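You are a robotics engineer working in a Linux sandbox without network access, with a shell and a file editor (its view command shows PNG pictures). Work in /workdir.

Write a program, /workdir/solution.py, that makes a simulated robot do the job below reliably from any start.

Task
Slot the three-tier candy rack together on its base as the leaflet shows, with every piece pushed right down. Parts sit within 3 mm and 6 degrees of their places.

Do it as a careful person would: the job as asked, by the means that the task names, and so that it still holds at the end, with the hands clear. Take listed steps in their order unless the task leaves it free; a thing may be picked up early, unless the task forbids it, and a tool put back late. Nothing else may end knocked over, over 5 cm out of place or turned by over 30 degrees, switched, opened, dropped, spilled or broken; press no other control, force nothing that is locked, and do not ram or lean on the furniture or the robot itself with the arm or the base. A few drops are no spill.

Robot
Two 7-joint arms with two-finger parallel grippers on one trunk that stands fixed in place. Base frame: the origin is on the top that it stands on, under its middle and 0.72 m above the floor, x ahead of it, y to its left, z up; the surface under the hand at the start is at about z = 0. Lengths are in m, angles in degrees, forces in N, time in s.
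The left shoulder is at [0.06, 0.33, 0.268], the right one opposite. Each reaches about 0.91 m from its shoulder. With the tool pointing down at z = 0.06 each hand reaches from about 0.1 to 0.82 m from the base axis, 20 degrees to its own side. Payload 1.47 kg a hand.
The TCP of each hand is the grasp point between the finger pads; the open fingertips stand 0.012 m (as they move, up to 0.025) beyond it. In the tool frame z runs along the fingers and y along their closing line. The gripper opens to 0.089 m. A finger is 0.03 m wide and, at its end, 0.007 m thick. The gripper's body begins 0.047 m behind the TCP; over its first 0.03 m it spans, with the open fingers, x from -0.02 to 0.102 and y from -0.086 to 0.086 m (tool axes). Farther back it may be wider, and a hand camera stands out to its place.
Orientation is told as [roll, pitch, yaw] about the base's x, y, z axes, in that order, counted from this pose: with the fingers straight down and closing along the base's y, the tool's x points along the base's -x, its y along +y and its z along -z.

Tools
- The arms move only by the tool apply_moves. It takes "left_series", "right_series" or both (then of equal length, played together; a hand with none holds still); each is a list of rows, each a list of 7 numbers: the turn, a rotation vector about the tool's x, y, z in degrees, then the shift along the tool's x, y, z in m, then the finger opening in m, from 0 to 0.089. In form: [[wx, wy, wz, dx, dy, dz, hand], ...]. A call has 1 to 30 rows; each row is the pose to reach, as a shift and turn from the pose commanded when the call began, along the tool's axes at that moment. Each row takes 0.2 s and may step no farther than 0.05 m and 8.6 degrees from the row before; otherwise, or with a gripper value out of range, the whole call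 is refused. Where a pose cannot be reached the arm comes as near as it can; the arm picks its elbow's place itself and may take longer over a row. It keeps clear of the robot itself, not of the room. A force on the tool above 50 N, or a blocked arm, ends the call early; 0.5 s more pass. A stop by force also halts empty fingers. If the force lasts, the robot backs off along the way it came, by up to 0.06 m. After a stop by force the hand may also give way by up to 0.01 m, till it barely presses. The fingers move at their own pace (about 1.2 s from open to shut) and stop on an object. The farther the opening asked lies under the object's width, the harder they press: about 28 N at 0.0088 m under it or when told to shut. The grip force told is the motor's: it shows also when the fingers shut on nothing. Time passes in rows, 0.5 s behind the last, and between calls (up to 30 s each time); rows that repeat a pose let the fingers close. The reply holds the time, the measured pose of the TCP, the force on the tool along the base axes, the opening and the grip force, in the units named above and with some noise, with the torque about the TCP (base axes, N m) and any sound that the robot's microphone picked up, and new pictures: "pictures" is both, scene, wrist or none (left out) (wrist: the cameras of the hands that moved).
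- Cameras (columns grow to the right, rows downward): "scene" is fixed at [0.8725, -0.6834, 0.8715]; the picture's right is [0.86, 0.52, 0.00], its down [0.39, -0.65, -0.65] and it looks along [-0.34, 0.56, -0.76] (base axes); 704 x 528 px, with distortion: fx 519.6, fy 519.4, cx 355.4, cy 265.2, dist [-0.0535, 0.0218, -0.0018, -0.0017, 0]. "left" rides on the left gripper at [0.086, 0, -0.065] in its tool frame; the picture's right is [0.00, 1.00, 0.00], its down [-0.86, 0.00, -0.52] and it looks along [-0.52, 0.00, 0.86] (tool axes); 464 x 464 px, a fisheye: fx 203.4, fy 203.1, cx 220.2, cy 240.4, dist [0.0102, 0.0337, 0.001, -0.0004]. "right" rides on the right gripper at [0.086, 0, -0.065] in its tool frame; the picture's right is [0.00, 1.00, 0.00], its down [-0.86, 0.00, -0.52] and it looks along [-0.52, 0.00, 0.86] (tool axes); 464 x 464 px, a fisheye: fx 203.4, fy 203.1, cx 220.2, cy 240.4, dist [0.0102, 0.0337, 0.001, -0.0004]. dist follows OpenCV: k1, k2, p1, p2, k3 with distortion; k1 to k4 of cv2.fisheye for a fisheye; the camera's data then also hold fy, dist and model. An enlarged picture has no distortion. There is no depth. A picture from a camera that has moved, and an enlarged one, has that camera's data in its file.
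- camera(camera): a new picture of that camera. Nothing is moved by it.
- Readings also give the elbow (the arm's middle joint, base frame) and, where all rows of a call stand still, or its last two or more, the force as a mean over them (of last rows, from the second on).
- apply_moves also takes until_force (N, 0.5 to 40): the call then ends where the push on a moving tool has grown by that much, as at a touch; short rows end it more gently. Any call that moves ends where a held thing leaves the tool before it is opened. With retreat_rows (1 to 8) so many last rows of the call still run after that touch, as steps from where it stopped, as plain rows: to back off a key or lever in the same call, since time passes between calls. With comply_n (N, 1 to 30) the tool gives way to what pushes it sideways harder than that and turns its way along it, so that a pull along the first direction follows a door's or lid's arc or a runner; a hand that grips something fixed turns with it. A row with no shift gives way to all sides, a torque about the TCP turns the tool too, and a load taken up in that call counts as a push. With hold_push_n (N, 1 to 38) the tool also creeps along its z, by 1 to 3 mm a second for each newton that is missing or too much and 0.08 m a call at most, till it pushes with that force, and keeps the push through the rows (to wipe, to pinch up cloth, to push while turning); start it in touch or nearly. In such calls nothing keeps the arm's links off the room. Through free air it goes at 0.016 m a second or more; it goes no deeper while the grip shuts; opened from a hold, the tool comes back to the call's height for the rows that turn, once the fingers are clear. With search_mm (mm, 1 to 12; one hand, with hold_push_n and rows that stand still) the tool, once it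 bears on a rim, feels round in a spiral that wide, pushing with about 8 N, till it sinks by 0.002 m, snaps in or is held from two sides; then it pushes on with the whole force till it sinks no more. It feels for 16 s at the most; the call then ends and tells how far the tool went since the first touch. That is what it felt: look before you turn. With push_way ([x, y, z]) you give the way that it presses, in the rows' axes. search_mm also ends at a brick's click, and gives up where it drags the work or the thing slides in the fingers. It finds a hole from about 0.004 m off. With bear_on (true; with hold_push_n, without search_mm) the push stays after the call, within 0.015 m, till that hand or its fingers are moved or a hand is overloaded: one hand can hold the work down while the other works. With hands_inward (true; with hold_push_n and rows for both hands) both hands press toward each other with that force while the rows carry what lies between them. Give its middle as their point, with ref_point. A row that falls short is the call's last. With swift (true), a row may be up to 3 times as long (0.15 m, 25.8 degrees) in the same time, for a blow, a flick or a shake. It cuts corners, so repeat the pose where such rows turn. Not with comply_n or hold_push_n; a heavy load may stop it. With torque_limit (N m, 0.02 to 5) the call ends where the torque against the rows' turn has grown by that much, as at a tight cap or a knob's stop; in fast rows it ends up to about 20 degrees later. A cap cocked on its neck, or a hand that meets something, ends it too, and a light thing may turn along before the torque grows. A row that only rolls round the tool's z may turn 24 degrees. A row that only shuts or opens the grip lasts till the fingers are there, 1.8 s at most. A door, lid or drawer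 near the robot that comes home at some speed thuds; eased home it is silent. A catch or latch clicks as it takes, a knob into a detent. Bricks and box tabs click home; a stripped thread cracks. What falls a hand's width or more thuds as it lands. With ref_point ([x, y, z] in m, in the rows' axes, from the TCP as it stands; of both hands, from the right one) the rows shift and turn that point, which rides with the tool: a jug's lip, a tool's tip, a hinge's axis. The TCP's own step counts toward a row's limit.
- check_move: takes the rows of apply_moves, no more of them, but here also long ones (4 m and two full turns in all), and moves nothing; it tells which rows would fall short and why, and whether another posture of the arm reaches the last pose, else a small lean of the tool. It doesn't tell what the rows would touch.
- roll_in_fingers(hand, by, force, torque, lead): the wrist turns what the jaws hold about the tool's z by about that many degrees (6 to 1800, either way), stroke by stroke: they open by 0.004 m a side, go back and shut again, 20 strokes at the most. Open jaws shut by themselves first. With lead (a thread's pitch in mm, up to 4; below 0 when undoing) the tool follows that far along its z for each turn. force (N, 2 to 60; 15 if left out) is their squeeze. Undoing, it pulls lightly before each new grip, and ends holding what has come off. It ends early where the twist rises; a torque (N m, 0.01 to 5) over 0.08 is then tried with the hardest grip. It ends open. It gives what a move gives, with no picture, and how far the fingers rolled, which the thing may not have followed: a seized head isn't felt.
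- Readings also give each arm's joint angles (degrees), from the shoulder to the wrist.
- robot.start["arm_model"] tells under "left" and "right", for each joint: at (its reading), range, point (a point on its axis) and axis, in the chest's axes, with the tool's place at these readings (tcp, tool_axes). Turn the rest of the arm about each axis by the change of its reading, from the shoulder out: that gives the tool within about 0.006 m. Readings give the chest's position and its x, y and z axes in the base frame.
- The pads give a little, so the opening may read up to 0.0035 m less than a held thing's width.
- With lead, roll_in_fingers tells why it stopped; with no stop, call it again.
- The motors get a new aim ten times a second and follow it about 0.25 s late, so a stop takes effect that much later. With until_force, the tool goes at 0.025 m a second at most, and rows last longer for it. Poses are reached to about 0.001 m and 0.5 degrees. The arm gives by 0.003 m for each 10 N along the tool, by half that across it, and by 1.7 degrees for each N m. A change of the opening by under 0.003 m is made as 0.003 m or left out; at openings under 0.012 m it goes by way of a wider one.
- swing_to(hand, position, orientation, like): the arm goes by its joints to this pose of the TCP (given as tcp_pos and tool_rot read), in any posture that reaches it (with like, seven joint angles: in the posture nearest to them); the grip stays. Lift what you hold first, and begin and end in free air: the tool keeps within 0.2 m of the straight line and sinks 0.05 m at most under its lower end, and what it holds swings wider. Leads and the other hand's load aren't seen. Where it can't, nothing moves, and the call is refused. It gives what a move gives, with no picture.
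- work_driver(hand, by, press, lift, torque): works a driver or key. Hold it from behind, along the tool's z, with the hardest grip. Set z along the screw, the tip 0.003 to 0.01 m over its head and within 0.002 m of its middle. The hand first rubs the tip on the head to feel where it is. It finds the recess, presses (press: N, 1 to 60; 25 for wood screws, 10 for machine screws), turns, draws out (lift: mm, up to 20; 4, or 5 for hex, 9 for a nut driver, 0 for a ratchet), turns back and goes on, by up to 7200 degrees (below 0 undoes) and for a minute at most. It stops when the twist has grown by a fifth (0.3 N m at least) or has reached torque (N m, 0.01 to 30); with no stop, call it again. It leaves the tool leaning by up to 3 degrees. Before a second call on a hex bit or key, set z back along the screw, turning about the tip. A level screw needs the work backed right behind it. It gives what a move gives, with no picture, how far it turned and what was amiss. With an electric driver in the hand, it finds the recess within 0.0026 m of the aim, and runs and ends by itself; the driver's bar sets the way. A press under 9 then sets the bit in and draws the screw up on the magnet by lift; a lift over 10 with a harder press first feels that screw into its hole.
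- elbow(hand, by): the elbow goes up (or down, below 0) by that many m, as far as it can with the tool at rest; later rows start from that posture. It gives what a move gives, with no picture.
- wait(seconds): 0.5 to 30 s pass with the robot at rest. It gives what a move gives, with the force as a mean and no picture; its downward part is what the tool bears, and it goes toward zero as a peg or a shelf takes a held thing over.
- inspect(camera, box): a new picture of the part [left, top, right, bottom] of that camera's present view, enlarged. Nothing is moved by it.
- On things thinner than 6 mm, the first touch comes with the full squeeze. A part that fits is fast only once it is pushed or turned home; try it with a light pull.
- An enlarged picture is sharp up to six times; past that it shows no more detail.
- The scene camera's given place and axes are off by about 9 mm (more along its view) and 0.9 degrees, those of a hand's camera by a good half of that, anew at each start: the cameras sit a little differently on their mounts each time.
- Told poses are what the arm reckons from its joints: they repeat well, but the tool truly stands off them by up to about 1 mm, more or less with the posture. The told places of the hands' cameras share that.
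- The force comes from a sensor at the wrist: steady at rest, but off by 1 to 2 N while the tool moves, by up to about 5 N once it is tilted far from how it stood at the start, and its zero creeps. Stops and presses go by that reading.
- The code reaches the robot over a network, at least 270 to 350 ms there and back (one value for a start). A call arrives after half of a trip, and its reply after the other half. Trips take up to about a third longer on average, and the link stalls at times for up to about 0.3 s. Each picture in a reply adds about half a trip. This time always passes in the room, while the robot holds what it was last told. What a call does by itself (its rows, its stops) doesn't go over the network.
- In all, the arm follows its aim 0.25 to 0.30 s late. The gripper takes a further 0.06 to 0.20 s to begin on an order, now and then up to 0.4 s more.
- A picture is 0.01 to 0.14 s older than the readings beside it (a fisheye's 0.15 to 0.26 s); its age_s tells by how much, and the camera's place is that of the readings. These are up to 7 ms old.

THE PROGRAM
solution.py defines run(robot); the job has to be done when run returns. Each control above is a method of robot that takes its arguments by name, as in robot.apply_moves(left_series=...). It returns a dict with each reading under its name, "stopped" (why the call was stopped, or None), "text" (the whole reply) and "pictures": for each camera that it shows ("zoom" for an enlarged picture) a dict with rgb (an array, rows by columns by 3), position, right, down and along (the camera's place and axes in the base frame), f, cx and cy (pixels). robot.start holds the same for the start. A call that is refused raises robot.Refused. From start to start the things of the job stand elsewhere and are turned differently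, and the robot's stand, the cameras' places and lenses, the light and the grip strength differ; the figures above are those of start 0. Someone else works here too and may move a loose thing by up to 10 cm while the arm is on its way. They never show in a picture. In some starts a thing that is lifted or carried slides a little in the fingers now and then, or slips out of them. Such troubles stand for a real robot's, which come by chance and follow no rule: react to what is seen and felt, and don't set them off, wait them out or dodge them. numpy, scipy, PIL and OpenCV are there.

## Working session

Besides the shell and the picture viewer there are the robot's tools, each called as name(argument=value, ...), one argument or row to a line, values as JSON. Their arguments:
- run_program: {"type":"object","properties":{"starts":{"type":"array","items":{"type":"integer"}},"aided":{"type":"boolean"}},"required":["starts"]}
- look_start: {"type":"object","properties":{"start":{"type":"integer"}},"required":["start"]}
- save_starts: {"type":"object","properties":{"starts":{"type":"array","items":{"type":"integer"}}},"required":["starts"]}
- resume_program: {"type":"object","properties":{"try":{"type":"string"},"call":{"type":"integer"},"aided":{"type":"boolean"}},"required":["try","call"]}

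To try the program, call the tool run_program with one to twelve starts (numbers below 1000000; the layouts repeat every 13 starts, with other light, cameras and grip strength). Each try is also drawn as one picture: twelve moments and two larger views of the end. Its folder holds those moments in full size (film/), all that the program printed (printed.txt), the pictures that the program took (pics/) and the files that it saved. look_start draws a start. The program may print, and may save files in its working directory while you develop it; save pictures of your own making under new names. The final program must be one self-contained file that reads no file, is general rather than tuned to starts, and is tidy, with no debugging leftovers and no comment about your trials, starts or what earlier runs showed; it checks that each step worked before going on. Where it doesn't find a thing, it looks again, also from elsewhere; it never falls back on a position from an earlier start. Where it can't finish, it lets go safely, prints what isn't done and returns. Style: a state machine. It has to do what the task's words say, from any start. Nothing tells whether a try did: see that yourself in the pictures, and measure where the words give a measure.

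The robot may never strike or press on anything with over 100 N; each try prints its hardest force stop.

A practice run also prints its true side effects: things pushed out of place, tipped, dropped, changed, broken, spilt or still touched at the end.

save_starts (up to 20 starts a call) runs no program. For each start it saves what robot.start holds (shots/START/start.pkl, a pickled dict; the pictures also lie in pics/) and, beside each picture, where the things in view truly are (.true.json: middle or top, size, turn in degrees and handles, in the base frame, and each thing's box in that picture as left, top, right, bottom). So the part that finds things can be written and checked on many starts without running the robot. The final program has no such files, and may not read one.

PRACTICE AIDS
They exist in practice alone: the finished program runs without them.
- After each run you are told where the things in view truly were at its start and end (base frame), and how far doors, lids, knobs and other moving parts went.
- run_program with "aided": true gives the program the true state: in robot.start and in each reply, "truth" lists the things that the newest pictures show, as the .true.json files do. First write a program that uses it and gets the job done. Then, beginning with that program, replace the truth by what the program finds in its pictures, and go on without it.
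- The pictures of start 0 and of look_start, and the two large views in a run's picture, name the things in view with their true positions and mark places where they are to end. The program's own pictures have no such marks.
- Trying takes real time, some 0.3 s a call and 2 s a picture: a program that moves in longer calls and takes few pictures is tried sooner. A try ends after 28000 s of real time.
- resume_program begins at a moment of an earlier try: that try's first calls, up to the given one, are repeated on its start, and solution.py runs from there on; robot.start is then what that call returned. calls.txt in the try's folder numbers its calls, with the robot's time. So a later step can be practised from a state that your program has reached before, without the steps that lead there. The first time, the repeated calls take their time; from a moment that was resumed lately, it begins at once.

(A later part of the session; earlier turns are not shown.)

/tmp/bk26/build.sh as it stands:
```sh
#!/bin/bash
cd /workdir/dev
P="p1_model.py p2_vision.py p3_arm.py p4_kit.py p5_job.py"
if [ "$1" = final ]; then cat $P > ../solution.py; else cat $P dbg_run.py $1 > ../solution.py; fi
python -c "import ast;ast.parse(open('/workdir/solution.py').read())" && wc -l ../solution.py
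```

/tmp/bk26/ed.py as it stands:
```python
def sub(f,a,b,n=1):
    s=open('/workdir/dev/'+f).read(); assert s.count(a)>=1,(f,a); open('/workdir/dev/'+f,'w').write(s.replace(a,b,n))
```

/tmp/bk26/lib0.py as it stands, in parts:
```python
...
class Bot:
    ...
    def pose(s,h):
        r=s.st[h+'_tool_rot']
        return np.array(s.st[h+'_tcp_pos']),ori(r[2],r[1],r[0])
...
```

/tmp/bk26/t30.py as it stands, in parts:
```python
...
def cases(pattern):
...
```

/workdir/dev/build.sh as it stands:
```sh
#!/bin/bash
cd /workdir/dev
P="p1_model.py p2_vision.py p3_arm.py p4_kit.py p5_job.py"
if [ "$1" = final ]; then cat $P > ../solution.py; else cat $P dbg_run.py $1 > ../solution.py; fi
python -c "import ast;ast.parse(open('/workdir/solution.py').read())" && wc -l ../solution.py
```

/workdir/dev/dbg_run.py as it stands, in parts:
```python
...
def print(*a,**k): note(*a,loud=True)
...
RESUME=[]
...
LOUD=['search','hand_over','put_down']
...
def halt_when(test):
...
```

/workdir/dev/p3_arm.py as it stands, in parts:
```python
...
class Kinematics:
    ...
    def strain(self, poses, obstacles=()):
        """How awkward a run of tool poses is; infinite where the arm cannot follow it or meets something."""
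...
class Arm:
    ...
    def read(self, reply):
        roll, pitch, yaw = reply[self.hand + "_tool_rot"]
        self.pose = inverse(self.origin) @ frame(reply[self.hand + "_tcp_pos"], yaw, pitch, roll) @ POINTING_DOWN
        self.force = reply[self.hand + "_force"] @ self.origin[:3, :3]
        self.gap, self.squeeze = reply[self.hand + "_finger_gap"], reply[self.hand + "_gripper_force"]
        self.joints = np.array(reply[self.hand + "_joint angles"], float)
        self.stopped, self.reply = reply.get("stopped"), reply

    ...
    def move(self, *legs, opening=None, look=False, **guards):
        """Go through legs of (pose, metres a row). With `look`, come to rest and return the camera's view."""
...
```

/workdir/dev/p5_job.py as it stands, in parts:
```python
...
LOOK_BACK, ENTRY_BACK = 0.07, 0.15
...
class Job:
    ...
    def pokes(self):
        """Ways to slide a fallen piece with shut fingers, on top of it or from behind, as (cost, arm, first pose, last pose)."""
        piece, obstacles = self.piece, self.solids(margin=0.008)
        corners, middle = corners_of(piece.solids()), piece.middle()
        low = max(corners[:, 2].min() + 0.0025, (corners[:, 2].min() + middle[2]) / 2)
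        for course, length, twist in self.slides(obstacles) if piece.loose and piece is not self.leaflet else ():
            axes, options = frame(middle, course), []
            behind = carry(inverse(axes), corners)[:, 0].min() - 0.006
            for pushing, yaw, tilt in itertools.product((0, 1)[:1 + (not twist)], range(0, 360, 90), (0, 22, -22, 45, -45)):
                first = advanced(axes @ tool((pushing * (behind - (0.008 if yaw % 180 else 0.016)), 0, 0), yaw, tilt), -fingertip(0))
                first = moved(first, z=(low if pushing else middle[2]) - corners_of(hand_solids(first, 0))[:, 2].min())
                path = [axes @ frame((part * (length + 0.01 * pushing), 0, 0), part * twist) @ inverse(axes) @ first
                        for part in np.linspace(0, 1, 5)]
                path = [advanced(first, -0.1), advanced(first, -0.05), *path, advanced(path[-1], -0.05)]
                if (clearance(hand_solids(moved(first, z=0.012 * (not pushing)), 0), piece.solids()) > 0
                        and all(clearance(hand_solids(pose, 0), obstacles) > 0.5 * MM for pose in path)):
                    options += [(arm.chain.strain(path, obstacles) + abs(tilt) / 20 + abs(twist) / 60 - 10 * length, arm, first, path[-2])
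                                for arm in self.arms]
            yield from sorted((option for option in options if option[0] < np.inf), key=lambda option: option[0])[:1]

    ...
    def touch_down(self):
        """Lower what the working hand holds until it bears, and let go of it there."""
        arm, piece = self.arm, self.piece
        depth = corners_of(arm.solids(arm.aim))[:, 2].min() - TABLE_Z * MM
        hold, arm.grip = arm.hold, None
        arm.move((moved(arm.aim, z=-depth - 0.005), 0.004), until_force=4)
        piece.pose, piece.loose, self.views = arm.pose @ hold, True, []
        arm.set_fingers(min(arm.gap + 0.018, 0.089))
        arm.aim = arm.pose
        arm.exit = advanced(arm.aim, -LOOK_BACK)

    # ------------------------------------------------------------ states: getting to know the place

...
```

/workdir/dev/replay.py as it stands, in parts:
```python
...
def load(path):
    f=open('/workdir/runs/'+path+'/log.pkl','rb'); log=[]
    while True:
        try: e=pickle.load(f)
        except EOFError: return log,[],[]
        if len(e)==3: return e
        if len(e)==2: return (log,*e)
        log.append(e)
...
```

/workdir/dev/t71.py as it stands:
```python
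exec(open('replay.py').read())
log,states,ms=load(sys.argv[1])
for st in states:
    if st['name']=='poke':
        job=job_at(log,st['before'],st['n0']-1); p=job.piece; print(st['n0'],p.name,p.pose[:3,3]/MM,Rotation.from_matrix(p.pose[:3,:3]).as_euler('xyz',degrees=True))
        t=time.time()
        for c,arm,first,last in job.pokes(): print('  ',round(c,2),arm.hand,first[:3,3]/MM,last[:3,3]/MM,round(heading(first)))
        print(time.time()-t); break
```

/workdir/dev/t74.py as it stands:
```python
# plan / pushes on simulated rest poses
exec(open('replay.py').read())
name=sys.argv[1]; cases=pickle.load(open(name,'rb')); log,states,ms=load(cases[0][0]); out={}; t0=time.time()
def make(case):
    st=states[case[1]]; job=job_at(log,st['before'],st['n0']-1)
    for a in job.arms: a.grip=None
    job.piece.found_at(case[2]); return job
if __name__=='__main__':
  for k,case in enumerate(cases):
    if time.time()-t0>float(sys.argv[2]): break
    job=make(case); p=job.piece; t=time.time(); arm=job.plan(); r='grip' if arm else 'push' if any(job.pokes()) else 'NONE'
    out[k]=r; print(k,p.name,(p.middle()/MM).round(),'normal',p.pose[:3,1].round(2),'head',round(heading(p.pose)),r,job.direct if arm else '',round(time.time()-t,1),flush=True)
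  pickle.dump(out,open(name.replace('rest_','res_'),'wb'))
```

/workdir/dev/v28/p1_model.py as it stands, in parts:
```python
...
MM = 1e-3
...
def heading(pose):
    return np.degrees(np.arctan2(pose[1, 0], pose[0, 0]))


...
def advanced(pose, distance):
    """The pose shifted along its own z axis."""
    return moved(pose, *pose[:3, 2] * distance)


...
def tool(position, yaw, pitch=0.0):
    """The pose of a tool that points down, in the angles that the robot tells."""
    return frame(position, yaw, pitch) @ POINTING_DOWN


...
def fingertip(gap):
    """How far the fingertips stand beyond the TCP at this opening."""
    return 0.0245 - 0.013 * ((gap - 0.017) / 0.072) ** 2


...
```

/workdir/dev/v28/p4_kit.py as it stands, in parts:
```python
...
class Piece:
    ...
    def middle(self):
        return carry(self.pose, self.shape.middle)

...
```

View /workdir/runs/031_start152/film.png

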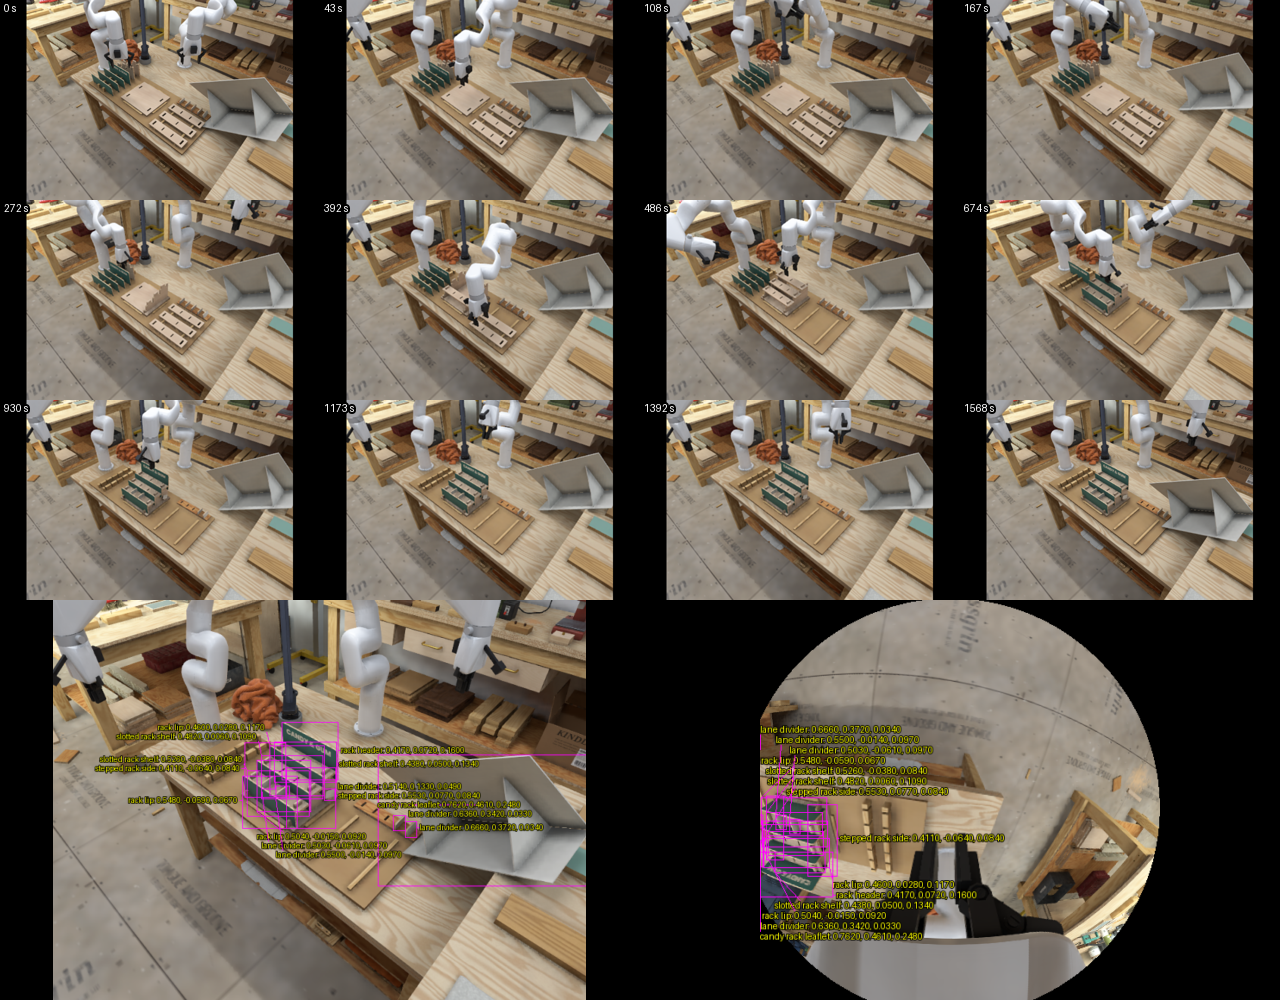

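```bash
cd /workdir/dev; python - <<'E'
exec(open('ed.py').read())
sub('p5_job.py','''            for pushing, yaw, tilt in itertools.product((0, 1)[:1 + (not twist)], range(0, 360, 90), (0, 22, -22, 45, -45)):
                first = advanced(axes @ tool((pushing * (behind - (0.008 if yaw % 180 else 0.016)), 0, 0), yaw, tilt), -fingertip(0))
''','''            manners = [(False, 0)] + [(True, aside) for aside in (0, 0.012, -0.012) if not twist]
            for (pushing, aside), yaw, tilt in itertools.product(manners, range(0, 360, 90), (0, 22, -22, 45, -45)):
                tips = (pushing * (behind - (0.008 if yaw % 180 else 0.016)), aside, 0)
                first = advanced(axes @ tool(tips, yaw, tilt), -fingertip(0))
''')
sub('p5_job.py','''                    options += [(arm.chain.strain(path, obstacles) + abs(tilt) / 20 + abs(twist) / 60 - 10 * length, arm, first, path[-2])
                                for arm in self.arms]
''','''                    cost = abs(tilt) / 20 + abs(twist) / 60 + 200 * abs(aside) - 10 * length
                    options += [(cost + arm.chain.strain(path, obstacles), arm, first, path[-2]) for arm in self.arms]
''')
E
python t71.py 031_start152
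```

```text
426 divider 3 [-63.7  114.34  12.9 ] [  -9.79   27.7  -174.74]
   4.5 left [-134.73  124.43   41.81] [-109.73  124.43   41.81] 180
   4.35 left [-109.92  141.25   41.81] [-69.92 141.25  41.81] 90
   4.05 left [-109.92  141.25   41.81] [-39.92 141.25  41.81] 90
   3.35 left [-26.42 133.34  38.74] [-51.42 133.34  38.74] 90
   3.2 left [-26.42 133.34  38.74] [-66.42 133.34  38.74] 90
   4.05 left [-26.42 141.25  41.81] [-96.42 141.25  41.81] 90
   3.75 left [-26.42 141.25  41.81] [-126.42  141.25   41.81] 90
   4.5 left [-135.58  118.23   41.81] [-110.69  120.52   41.81] -175
   4.35 left [-112.42  137.25   41.81] [-72.58 140.91  41.81] 95
   4.05 left [-112.42  137.25   41.81] [-42.71 143.67  41.81] 95
   3.35 left [-28.52 137.03  38.74] [-53.41 134.74  38.74] 95
   3.2 left [-28.52 137.03  38.74] [-68.35 133.37  38.74] 95
   4.05 left [-29.24 144.91  41.81] [-98.95 138.49  41.81] 95
   3.75 left [-29.24 144.91  41.81] [-128.82  135.74   41.81] 95
9.110779047012329
```

```bash
cd /workdir/dev; cat > x8.py <<'E'
RESUME[:]=['031_start152',426]
LOUD[:]=['search','hand_over','put_down','poke','find','release']
halt_when(lambda job: job.pieces[11].done)
E
./build.sh x8.py; sed -n 420,430p /workdir/runs/031_start152/calls.txt | cut -c1-150
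```

```text
2265 ../solution.py
420 1009.6 s swing_to
421 1010.7 s apply_moves
422 1011.4 s inspect
423 1013.6 s swing_to
424 1014.7 s apply_moves
425 1015.3 s inspect
426 1047.4 s wait
427 1047.8 s inspect
428 1056.5 s swing_to
429 1057.5 s apply_moves
430 1058.1 s inspect
```

resume_program(
  try="031_start152",
  call=425,
  aided=true,
)

```text
start 152: the program ran to its end; ended at 1743 s after 245 calls; force stops 0; side effects: none; picture: runs/032_start152/film.png
truly, at the start (base frame, m): stepped rack side middle [0.214, -0.15, 0.083], turned 45.0 degrees; stepped rack side middle [0.177, -0.113, 0.083], turned 45.0 degrees; slotted rack shelf middle [0.779, 0.133, 0.029], turned 45.0 degrees; slotted rack shelf middle [0.659, 0.253, 0.029], turned 45.0 degrees; slotted rack shelf middle [0.719, 0.193, 0.029], turned 45.0 degrees; rack lip middle [0.361, -0.297, 0.052], turned 45.0 degrees; rack lip middle [0.324, -0.261, 0.052], turned 45.0 degrees; rack lip middle [0.287, -0.224, 0.052], turned 45.0 degrees; rack header middle [0.251, -0.187, 0.07], turned 45.0 degrees; lane divider middle [0.537, 0.245, 0.033], turned 135.0 degrees; lane divider middle [0.57, 0.278, 0.033], turned 135.0 degrees; lane divider middle [0.603, 0.31, 0.033], turned 135.0 degrees; lane divider middle [0.636, 0.342, 0.033], turned 135.0 degrees; lane divider middle [0.665, 0.37, 0.036], turned 137.0 degrees; candy rack base middle [0.481, 0.006, 0.022], turned 45.0 degrees; rack jig board middle [0.482, 0.006, 0.023], turned 45.0 degrees
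truly, at the end (base frame, m): stepped rack side middle [0.411, -0.064, 0.084], turned 135.0 degrees; stepped rack side middle [0.553, 0.077, 0.084], turned 135.0 degrees; slotted rack shelf middle [0.482, 0.006, 0.109], turned 45.0 degrees; slotted rack shelf middle [0.525, -0.038, 0.084], turned 45.0 degrees; slotted rack shelf middle [0.438, 0.05, 0.134], turned 45.0 degrees; rack lip middle [0.547, -0.06, 0.067], turned 45.0 degrees; rack lip middle [0.504, -0.016, 0.092], turned 45.0 degrees; rack lip middle [0.46, 0.028, 0.117], turned 45.0 degrees; rack header middle [0.416, 0.072, 0.16], turned 45.0 degrees; lane divider middle [0.502, -0.061, 0.097], turned 135.0 degrees; lane divider middle [0.549, -0.015, 0.097], turned 135.0 degrees; lane divider middle [0.459, -0.017, 0.122], turned -45.0 degrees; lane divider middle [0.636, 0.342, 0.033], turned 135.0 degrees; lane divider middle [0.668, 0.375, 0.033], turned 135.0 degrees; candy rack base middle [0.482, 0.006, 0.022], turned 45.0 degrees; rack jig board middle [0.482, 0.006, 0.023], turned 45.0 degrees
der 3 1018.5 l [-63.7 114.3  12.9] [ -10.   28. -175.] LOST true-est [ 1.5  0.1 -0.8] tilt 29 cpu 0.0
   MOVED 2 search divider 3 lane divider to [-66.2 112.6  20. ] 185 29 by 115
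2 search divider 3 1098.0 l [-63.8 114.4  12.9] [ -10.   27. -175.] loose true-est [ 1.5  0.1 -0.8] tilt 29 cpu 77.3
36 find divider 3 1098.0 l [-63.8 114.4  12.9] [ -10.   27. -175.] loose true-est [ 1.5  0.1 -0.8] tilt 29 cpu 5.0
36 poke divider 3 1146.2 l [-163.8  114.4   12.9] [ -10.   27. -175.] LOST true-est [107.9  -0.6  -3.8] tilt 10 grip 20 w6 direct cpu 32.0
   MOVED 41 search divider 3 lane divider to [-59.8 111.9  17. ] 177 10 by 7
41 search divider 3 1228.6 l [-61.2 113.1   9.1] [-10.   0. 177.] loose true-est [ 1.5  0.4 -1. ] tilt 10 cpu 74.7
76 find divider 3 1265.9 l [-61.5 113.1   8.5] [-10.  -0. 177.] loose true-est [ 1.7  0.4 -0.3] tilt 10 grip 60 w52 INDIRECT cpu 8.1
86 hand_over divider 3 1287.7 l [-61.6 112.8   8.4] [-10.  -0. 177.] loose true-est [-30.  117.3  36.8] tilt 11 grip 60 w52 INDIRECT cpu 0.0
86 put_down divider 3 1307.2 l [-274.5  -55.6  -24.5] [-68.  -0.  45.] loose true-est [ 1.4  1.8 -4.8] tilt 90 grip 60 w52 INDIRECT cpu 0.3
   MOVED 91 find divider 3 lane divider to [-279.   -47.9  -26. ] 45 90 by 271
91 find divider 3 1325.5 l [-272.   -57.7  -20.3] [-72.   6.  50.] LOST true-est [-0.6  4.1 -8.5] tilt 90 grip 63 w52 INDIRECT cpu 3.2
100 search divider 3 1454.0 l [-274.1  -54.2  -26.3] [  90.    1. -135.] loose true-est [ 1.4 -0.1  0.2] tilt 90 cpu 101.5
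147 find divider 3 1484.9 l [-272.7  -54.7  -26.3] [  89.    2. -134.] loose true-est [0.1 0.5 0.2] tilt 90 grip 69 w52 INDIRECT cpu 3.3
157 hand_over divider 3 1507.5 l [-272.8  -55.   -25.7] [  90.    0. -134.] loose true-est [  99.2 -106.7    8.7] tilt 77 grip 69 w52 INDIRECT cpu 0.4
divider 3: it slipped out of the fingers
160 find divider 3 1509.4 l [-131.2  -90.9  299.3] [57.  1. 84.] LOST true-est [ 186.2   58.5 -236.2] tilt 0 grip 69 w52 INDIRECT cpu 0.0
   MOVED 160 search divider 3 lane divider to [-180.  -155.4  -17. ] 138 77 by 146
160 search divider 3 1630.8 l [-186.1 -162.7  -20.1] [ 77.  15. 138.] loose true-est [0.6 0.4 1.1] tilt 77 cpu 91.2
205 find divider 3 1659.5 l [-185.3 -163.6  -19. ] [ 77.  15. 138.] loose true-est [-0.2  1.3  0.1] tilt 77 grip 93 w52 INDIRECT cpu 3.5
215 hand_over divider 3 1689.6 r [-74.7 -69.8 314.2] [46.  1. 46.] loose true-est [1.  0.2 0.6] tilt 44 grip 7 w6 direct cpu 1.1
242 release divider 3 1741.6  true-est [1.  0.9 0. ] tilt 0 cpu 2.9
halt
```

```bash
cd /workdir/dev; cat t28.py; python t28.py 032_start152 36 42; head -30 /workdir/runs/032_start152/notes.txt | cut -c1-220
```

```text
exec(open('replay.py').read())
def show(run,ns):
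    log,states,ms=load(run)
    for n in ns:
        name,tag,kw,r=log[n]; h=kw.get('hand') or ('left' if 'left_series' in kw else 'right')
        st=state_at(states,n); o=st['cal'][h][1]
        rows=kw.get(h+'_series')
        print(n,name,tag,h,'rows',len(rows) if rows else '', np.round(rows[-1],3) if rows else '',{k:v for k,v in kw.items() if 'series' not in k and k not in('pictures','hand','position','orientation','like')})
        if h+'_tcp_pos' in r: print('     ->',(carry(inverse(o),r[h+'_tcp_pos'])/MM).round(1),r[h+'_tool_rot'],'F',r[h+'_force'],'q',np.round(r[h+'_joint angles']),r['stopped'],'|',' '.join(l for l in r['text'].split('\n') if ':' not in l[:22])[:160])
if __name__=='__main__': show(sys.argv[1],range(int(sys.argv[2]),int(sys.argv[3])))
36 swing_to poke divider 3 left rows   {}
     -> [-119.1  188.   386.8] [0.2, -44.9, -135.1] F [-0.6, 0.0, 0.3] q [ -5.  34.   0.  46.  37. 131.  58.] None | 
37 apply_moves poke divider 3 left rows 12 [0.   0.   0.   0.21 0.09 0.23 0.  ] {}
     -> [-26.5 176.2  77. ] [0.1, -45.1, -135.2] F [-0.4, 0.0, 0.6] q [ 5. 48.  0. 71. 33. 93. 42.] None | left joints allow a turn about the tool's z of: [260.0, -140.0]
38 apply_moves poke divider 3 left rows 11 [0.   0.   0.   0.   0.   0.05 0.  ] {'until_force': 4}
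     -> [-26.8 141.4  41.7] [0.1, -45.1, -135.2] F [-0.5, 0.0, 0.3] q [ 7. 46.  1. 81. 34. 85. 40.] None | left joints allow a turn about the tool's z of: [260.0, -140.0]
39 apply_moves poke divider 3 left rows 30 [ 0.    0.    0.    0.   -0.09  0.    0.  ] {'until_force': 10}
     -> [-115.   141.3   41.6] [0.2, -45.1, -135.1] F [-0.4, -0.1, 0.5] q [  4.  34.  -2. 101.  33.  81.  31.] None | left joints allow a turn about the tool's z of: [270.0, -150.0]
40 apply_moves poke divider 3 left rows 4 [ 0.    0.    0.    0.   -0.01  0.    0.  ] {'until_force': 10}
     -> [-126.9  141.7   41.6] [0.2, -45.1, -135.1] F [-0.3, 0.1, 0.3] q [  3.  33.  -2. 103.  32.  80.  30.] None | left joints allow a turn about the tool's z of: [270.0, -150.0]
41 inspect search divider 3 right rows   {'camera': 'scene', 'box': [126, 145, 555, 467]}
1 survey divider 3 0  cpu 0.0
1 recover divider 3 1018.5  cpu 0.0
2 choose divider 3 1018.5  cpu 0.0
2 find divider 3 1018.5 l [-63.7 114.3  12.9] [ -10.   28. -175.] LOST true-est [ 1.5  0.1 -0.8] tilt 29 cpu 0.0
   MOVED 2 search divider 3 lane divider to [-66.2 112.6  20. ] 185 29 by 115
      placed f402 [-0.83, 0.35, 0.21, 0.06, -0.03, 0.04] sup 0.86
      placed f295 [-0.47, 0.34, 0.41, 0.07, -0.02, 0.08] sup 0.86
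      placed f295 [0.26, 0.37, 0.13, 0.07, -0.12, 0.02] sup 0.84
      placed f261 [0.89, 0.83, 0.23, 0.16, -0.23, -0.0] sup 0.81
      placed f272 [-0.08, 0.41, 0.52, 0.12, -0.09, 0.04] sup 0.85
      placed f411 [0.52, 0.97, 0.71, 0.12, -0.16, -0.04] sup 0.84
      placed f421 [-2.24, 0.11, 0.41, 0.09, 0.07, 0.01] sup 0.88
      placed f423 [-0.52, -0.03, -0.17, -0.04, -0.12, -0.01] sup 0.70
      placed f339 [-0.37, -0.38, 0.78, 0.07, -0.09, 0.08] sup 0.81
      placed f390 [-0.45, 0.88, 1.03, 0.12, -0.1, -0.04] sup 0.83
2 search divider 3 1098.0 l [-63.8 114.4  12.9] [ -10.   27. -175.] loose true-est [ 1.5  0.1 -0.8] tilt 29 cpu 77.3
36 choose divider 3 1098.0  cpu 0.0
36 find divider 3 1098.0 l [-63.8 114.4  12.9] [ -10.   27. -175.] loose true-est [ 1.5  0.1 -0.8] tilt 29 cpu 5.0
36 poke divider 3 1146.2 l [-163.8  114.4   12.9] [ -10.   27. -175.] LOST true-est [107.9  -0.6  -3.8] tilt 10 grip 20 w6 direct cpu 32.0
   MOVED 41 search divider 3 lane divider to [-59.8 111.9  17. ] 177 10 by 7
      placed f320 [-0.82, 0.44, 0.16, 0.05, 0.01, 0.07] sup 0.88
      placed f295 [-0.74, 0.18, 0.46, 0.05, -0.04, 0.05] sup 0.86
      placed f295 [0.39, 0.41, 0.4, 0.1, -0.13, 0.0] sup 0.83
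      placed f261 [1.41, 0.72, 0.12, 0.12, -0.3, -0.02] sup 0.79
      placed f269 [-0.27, 0.56, 0.64, 0.14, -0.07, 0.06] sup 0.87
      placed f414 [0.41, 0.68, 0.55, 0.08, -0.14, -0.04] sup 0.86
      placed f417 [-1.97, 0.21, 0.29, 0.07, 0.04, 0.01] sup 0.87
      placed f421 [-0.63, 0.26, -0.21, -0.05, -0.15, -0.02] sup 0.70
      placed f339 [-0.14, -0.5, 0.79, 0.05, -0.11, 0.09] sup 0.80
      placed f389 [-0.64, 0.35, 1.02, 0.09, -0.08, -0.02] sup 0.84
```

```bash
cd /workdir/dev; python t71.py 028_start128 | head -30; cat > x8.py <<'E'
RESUME[:]=['028_start128',486]
LOUD[:]=['search','hand_over','put_down','poke','release']
def setup(job,px):
    p=job.piece; p.lost=False
    halt_when(lambda job: p.done)
SETUP.append(setup)
E
./build.sh x8.py; grep -n "^48[0-9] " /workdir/runs/028_start128/notes.txt | cut -c1-200
```

```text
486 divider 4 [ 5.17 22.31 87.46] [-90.27  -0.08 147.56]
   -0.15 left [  0.34  14.71 111.19] [  0.34  29.71 111.19] -90
   0.81 left [  0.34  14.71 111.19] [  0.34  29.71 111.19] 0
   0.39 left [  0.34  14.71 111.19] [  0.34  29.71 111.19] -90
   -0.3 left [  0.34  14.71 111.19] [  0.34  44.71 111.19] -90
   0.66 left [  0.34  14.71 111.19] [  0.34  44.71 111.19] 0
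   0.24 left [  0.34  14.71 111.19] [  0.34  44.71 111.19] -90
   -0.6 left [  0.34  14.71 111.19] [  0.34  74.71 111.19] -90
   -0.06 left [  0.34  14.71 111.19] [  0.34  74.71 111.19] -90
   -0.15 right [  0.34  14.71 111.19] [  0.34  -0.29 111.19] 90
   0.81 right [  0.34  14.71 111.19] [  0.34  -0.29 111.19] 90
   0.39 right [  0.34  14.71 111.19] [  0.34  -0.29 111.19] 90
   1.34 right [  9.25  14.71 115.45] [  7.86 -10.51 115.45] 0
9.671283960342407
2268 ../solution.py
356:486 choose divider 4 1283.3  cpu 0.0
357:486 find divider 4 1283.3 l [ 5.2 22.3 87.5] [-90.  -0. 148.] loose true-est [-0.1  0.3 -0.4] tilt 90 grip 7 w6 direct cpu 1.0
358:486 poke divider 4 1283.3 l [ 5.2 22.3 87.5] [-90.  -0. 148.] LOST true-est [-0.1  0.3 -0.4] tilt 90 grip 7 w6 direct cpu 0.0
360:486 recover divider 4 1316.2  cpu 0.0
361:487 choose divider 4 1316.2  cpu 0.0
362:487 find divider 4 1316.2 l [ 5.2 22.3 87.5] [-90.  -0. 148.] LOST true-est [-0.1  0.3 -0.4] tilt 90 grip 7 w6 direct cpu 0.0
368:487 search divider 4 1348.8 l [ 5.2 22.3 87.3] [-90.   0. 148.] loose true-est [-0.1  0.3 -0.3] tilt 90 cpu 53.8
```

resume_program(
  try="028_start128",
  call=485,
  aided=true,
)

```text
start 128: the program ran to its end; ended at 1495 s after 81 calls; force stops 0; side effects: none; picture: runs/033_start128/film.png
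truly, at the start (base frame, m): stepped rack side middle [0.214, -0.15, 0.083], turned 45.0 degrees; stepped rack side middle [0.177, -0.113, 0.083], turned 45.0 degrees; slotted rack shelf middle [0.779, 0.134, 0.029], turned 45.0 degrees; slotted rack shelf middle [0.658, 0.254, 0.029], turned 45.0 degrees; slotted rack shelf middle [0.718, 0.194, 0.029], turned 45.0 degrees; rack lip middle [0.361, -0.297, 0.052], turned 45.0 degrees; rack lip middle [0.324, -0.26, 0.052], turned 45.0 degrees; rack lip middle [0.287, -0.223, 0.052], turned 45.0 degrees; rack header middle [0.25, -0.187, 0.07], turned 45.0 degrees; lane divider middle [0.536, 0.246, 0.033], turned 135.0 degrees; lane divider middle [0.569, 0.279, 0.033], turned 135.0 degrees; lane divider middle [0.601, 0.311, 0.033], turned 135.0 degrees; lane divider middle [0.634, 0.344, 0.033], turned 135.0 degrees; lane divider middle [0.666, 0.376, 0.033], turned 135.0 degrees; candy rack base middle [0.481, 0.007, 0.022], turned 45.0 degrees; rack jig board middle [0.481, 0.007, 0.023], turned 45.0 degrees
truly, at the end (base frame, m): stepped rack side middle [0.41, -0.063, 0.084], turned 135.0 degrees; stepped rack side middle [0.552, 0.078, 0.084], turned 135.0 degrees; slotted rack shelf middle [0.481, 0.008, 0.109], turned 45.0 degrees; slotted rack shelf middle [0.525, -0.037, 0.084], turned 45.0 degrees; slotted rack shelf middle [0.437, 0.051, 0.134], turned 45.0 degrees; rack lip middle [0.547, -0.058, 0.067], turned 45.0 degrees; rack lip middle [0.503, -0.014, 0.092], turned 45.0 degrees; rack lip middle [0.459, 0.029, 0.117], turned 45.0 degrees; rack header middle [0.415, 0.073, 0.16], turned 45.0 degrees; lane divider middle [0.502, -0.06, 0.097], turned 135.0 degrees; lane divider middle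 [0.549, -0.013, 0.097], turned 135.0 degrees; lane divider middle [0.458, -0.016, 0.122], turned 135.0 degrees; lane divider middle [0.504, 0.031, 0.122], turned 135.0 degrees; lane divider middle [0.666, 0.376, 0.033], turned 135.0 degrees; candy rack base middle [0.481, 0.007, 0.022], turned 45.0 degrees; rack jig board middle [0.481, 0.007, 0.023], turned 45.0 degrees
2 poke divider 4 1314.5 l [ 0.3 53.7 87.5] [-90.  -0. 180.] LOST true-est [  2.1 -16.3  -0.4] tilt 90 grip 122 w34 INDIRECT cpu 14.7
   MOVED 7 search divider 4 stepped rack side to [ -0.4 -97.4  55. ] 180 2 by 217
   MOVED 7 search divider 4 stepped rack side to [ -1.1 102.7  55. ] 180 2 by 200
   MOVED 7 search divider 4 slotted rack shelf to [ 0.3  3.7 80. ] 90 0 by 309
   MOVED 7 search divider 4 slotted rack shelf to [61.8  3.  55. ] 90 0 by 66
   MOVED 7 search divider 4 slotted rack shelf to [-62.6   4.4 105. ] 90 0 by 68
   MOVED 7 search divider 4 rack lip to [-31.5   3.   88. ] 90 0 by 68
   MOVED 7 search divider 4 rack header to [-93.1   3.7 131. ] 90 0 by 324
   MOVED 7 search divider 4 lane divider to [ 61.8 -29.6  68. ] 180 0 by 312
   MOVED 7 search divider 4 lane divider to [ -0.4 -29.6  93. ] 180 0 by 67
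   MOVED 7 search divider 4 lane divider to [ 2.4 28.4 87. ] 162 90 by 58
   MOVED 8 search divider 4 lane divider to [-1.1 27.7 87. ] 162 90 by 4
7 search divider 4 1342.4 l [ 2.7 36.1 87.4] [-90.   0. 162.] loose true-est [-1.   0.2 -0.4] tilt 90 cpu 35.4
35 hand_over divider 4 1392.3 l [ 1.9 36.3 87.6] [-90.   0. 162.] loose true-est [  0.5 -60.2   5.4] tilt 0 grip 218 w34 INDIRECT cpu 0.0
35 put_down divider 4 1406.0 l [-286.1  -56.4  -25.5] [-90.  -0. -45.] loose true-est [-0.8  0.7 -0.5] tilt 90 grip 218 w34 INDIRECT cpu 0.1
   MOVED 40 find divider 4 lane divider to [-280.4  -49.4  -26. ] -45 90 by 299
52 hand_over divider 4 1444.1 r [-71.4 -71.7 317.7] [ -52.   -2. -135.] loose true-est [-0.6  1.8 -0.3] tilt 46 grip 6 w6 direct cpu 1.4
78 release divider 4 1493.6  true-est [-1.1  0.1  0. ] tilt 0 cpu 2.0
halt
```

```bash
cd /workdir/dev; python t28.py 033_start128 2 10; grep -n "MOVED" /workdir/runs/033_start128/notes.txt | cut -c1-150 | tail -20
```

```text
2 swing_to poke divider 4 right rows   {}
     -> [ 314.2 -469.9  330.2] [0.0, 0.0, 145.2] F [-0.5, -0.7, -1.4] q [-35. -19.   0. 114.   0.  84.  -0.] None | 
3 swing_to poke divider 4 left rows   {}
     -> [  0.6  14.6 284.4] [0.1, 0.3, 45.0] F [-0.5, 0.3, -0.1] q [ 34.  11.   2.  90.  -0.  80. -99.] None | 
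4 apply_moves poke divider 4 left rows 6 [0.   0.   0.   0.   0.   0.12 0.  ] {}
     -> [  0.6  14.3 161. ] [0.1, 0.3, 45.1] F [-0.3, 0.4, 0.4] q [ 33.  14.   3. 106.  -0.  60. -99.] None | left joints allow a turn about the tool's z of: [80.0, -280.0]
5 apply_moves poke divider 4 left rows 10 [ 0.    0.    0.   -0.    0.    0.05  0.  ] {'until_force': 4}
     -> [  0.8  14.7 115.4] [0.0, 0.3, 45.1] F [-0.6, 0.1, 1.1] q [ 33.  17.   3. 109.  -1.  54. -98.] stopped in row 10 (left hand): the force on the tool changed by as much as was asked; the commanded pose now lies on the row's line, as far along as the tool got | left joints allow a turn about the tool's z of: [80.0, -310.0] stopped in row 10 (left hand): the force on the tool changed by as much as was asked; the command
6 apply_moves poke divider 4 left rows 10 [  0.07  -0.14 -32.43  -0.03  -0.    -0.     0.  ] {'hold_push_n': 5}
     -> [  1.   44.3 115.6] [-0.2, 0.3, 77.3] F [-3.0, -1.0, 5.7] q [ 34.  18.  -1. 108.   1.  53. -70.] None | left joints allow a turn about the tool's z of: [110.0, -280.0]
7 inspect search divider 4 right rows   {'camera': 'scene', 'box': [79, 98, 651, 528]}
8 apply_moves search divider 4 left rows 3 [ 0.    0.    0.    0.   -0.   -0.07  0.  ] {}
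     -> [ -0.1  44.5 182.6] [-0.3, 0.1, 77.3] F [-0.4, 0.3, -0.2] q [ 33.  14.  -1. 103.   0.  63. -70.] None | left joints allow a turn about the tool's z of: [110.0, -250.0]
9 apply_moves search divider 4 left rows 3 [ 0.   0.   0.   0.  -0.  -0.1  0. ] {}
     -> [  0.2  44.1 280.5] [-0.2, 0.1, 77.4] F [-0.5, 0.0, 0.1] q [ 33.  12.  -0.  89.   0.  79. -70.] None | left joints allow a turn about the tool's z of: [110.0, -250.0]
6:   MOVED 7 search divider 4 stepped rack side to [ -0.4 -97.4  55. ] 180 2 by 217
7:   MOVED 7 search divider 4 stepped rack side to [ -1.1 102.7  55. ] 180 2 by 200
8:   MOVED 7 search divider 4 slotted rack shelf to [ 0.3  3.7 80. ] 90 0 by 309
9:   MOVED 7 search divider 4 slotted rack shelf to [61.8  3.  55. ] 90 0 by 66
10:   MOVED 7 search divider 4 slotted rack shelf to [-62.6   4.4 105. ] 90 0 by 68
11:   MOVED 7 search divider 4 rack lip to [-31.5   3.   88. ] 90 0 by 68
12:   MOVED 7 search divider 4 rack header to [-93.1   3.7 131. ] 90 0 by 324
13:   MOVED 7 search divider 4 lane divider to [ 61.8 -29.6  68. ] 180 0 by 312
14:   MOVED 7 search divider 4 lane divider to [ -0.4 -29.6  93. ] 180 0 by 67
15:   MOVED 7 search divider 4 lane divider to [ 2.4 28.4 87. ] 162 90 by 58
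16:   MOVED 8 search divider 4 lane divider to [-1.1 27.7 87. ] 162 90 by 4
34:   MOVED 40 find divider 4 lane divider to [-280.4  -49.4  -26. ] -45 90 by 299
```

```bash
cd /workdir/dev; python - <<'E'
exec(open('ed.py').read())
sub('p5_job.py','''        arm.aim = arm.pose
        arm.exit = advanced(arm.aim, -LOOK_BACK)
        return self.search
''','''        arm.aim = arm.pose
        arm.move((advanced(arm.aim, -LOOK_BACK), 0.025))
        return self.search
''')
E
cat > t76.py <<'E'
exec(open('t74.py').read().replace("__name__=='__main__'","False"))
old=pickle.load(open(name.replace('rest_','res_'),'rb'))
for k,r in old.items():
    if r=='NONE':
        job=make(cases[k]); p=job.piece; t=time.time(); ps=list(job.pokes())
        print(k,p.name,(p.middle()/MM).round(),'normal',p.pose[:3,1].round(2),'head',round(heading(p.pose)),len(ps),round(time.time()-t,1),flush=True)
E
(python t76.py rest_031_start142_1.pkl 1 > /tmp/a.txt 2>&1 &) ; python t76.py rest_031_start145_2.pkl 1; sleep 20; cat /tmp/a.txt
```

```text
5 divider 1 [ 62. -70.  62.] normal [-0. -0. -1.] head 12 12 9.6
43 divider 2 [55.  4. 62.] normal [ 0. -0. -1.] head 102 9 6.8
137 divider 2 [64. 63. 62.] normal [-0. -0.  1.] head 82 16 11.3
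139 divider 4 [-1. -3. 87.] normal [-0. -0.  1.] head -49 9 5.9
142 divider 1 [-0. 81. 93.] normal [ 0.03  0.35 -0.94] head -26 12 7.8
143 divider 4 [-1. 69. 87.] normal [ 0. -0. -1.] head -136 10 7.1
167 divider 4 [ 0. 65. 87.] normal [-0.  0. -1.] head 31 10 6.9
33 divider 4 [-75. 248. -12.] normal [ 0. -0.  1.] head 6 26 20.5
35 divider 3 [ 7. 63. 87.] normal [-0. -0. -1.] head -99 15 11.2
36 divider 2 [-3. 80. 94.] normal [ 0.03 -0.25  0.97] head -61 15 9.1
41 divider 3 [-60.  79. 118.] normal [ 0.04 -0.24  0.97] head -34 8 6.0
45 divider 5 [-183.  346.  -17.] normal [-0.46 -0.35 -0.82] head 114 8 5.1
49 divider 5 [-182.  405.  -26.] normal [0. 0. 1.] head 90 0 11.2
78 divider 3 [-182.  281.  -24.] normal [-0.11  0.   -0.99] head 90 0 9.4
```

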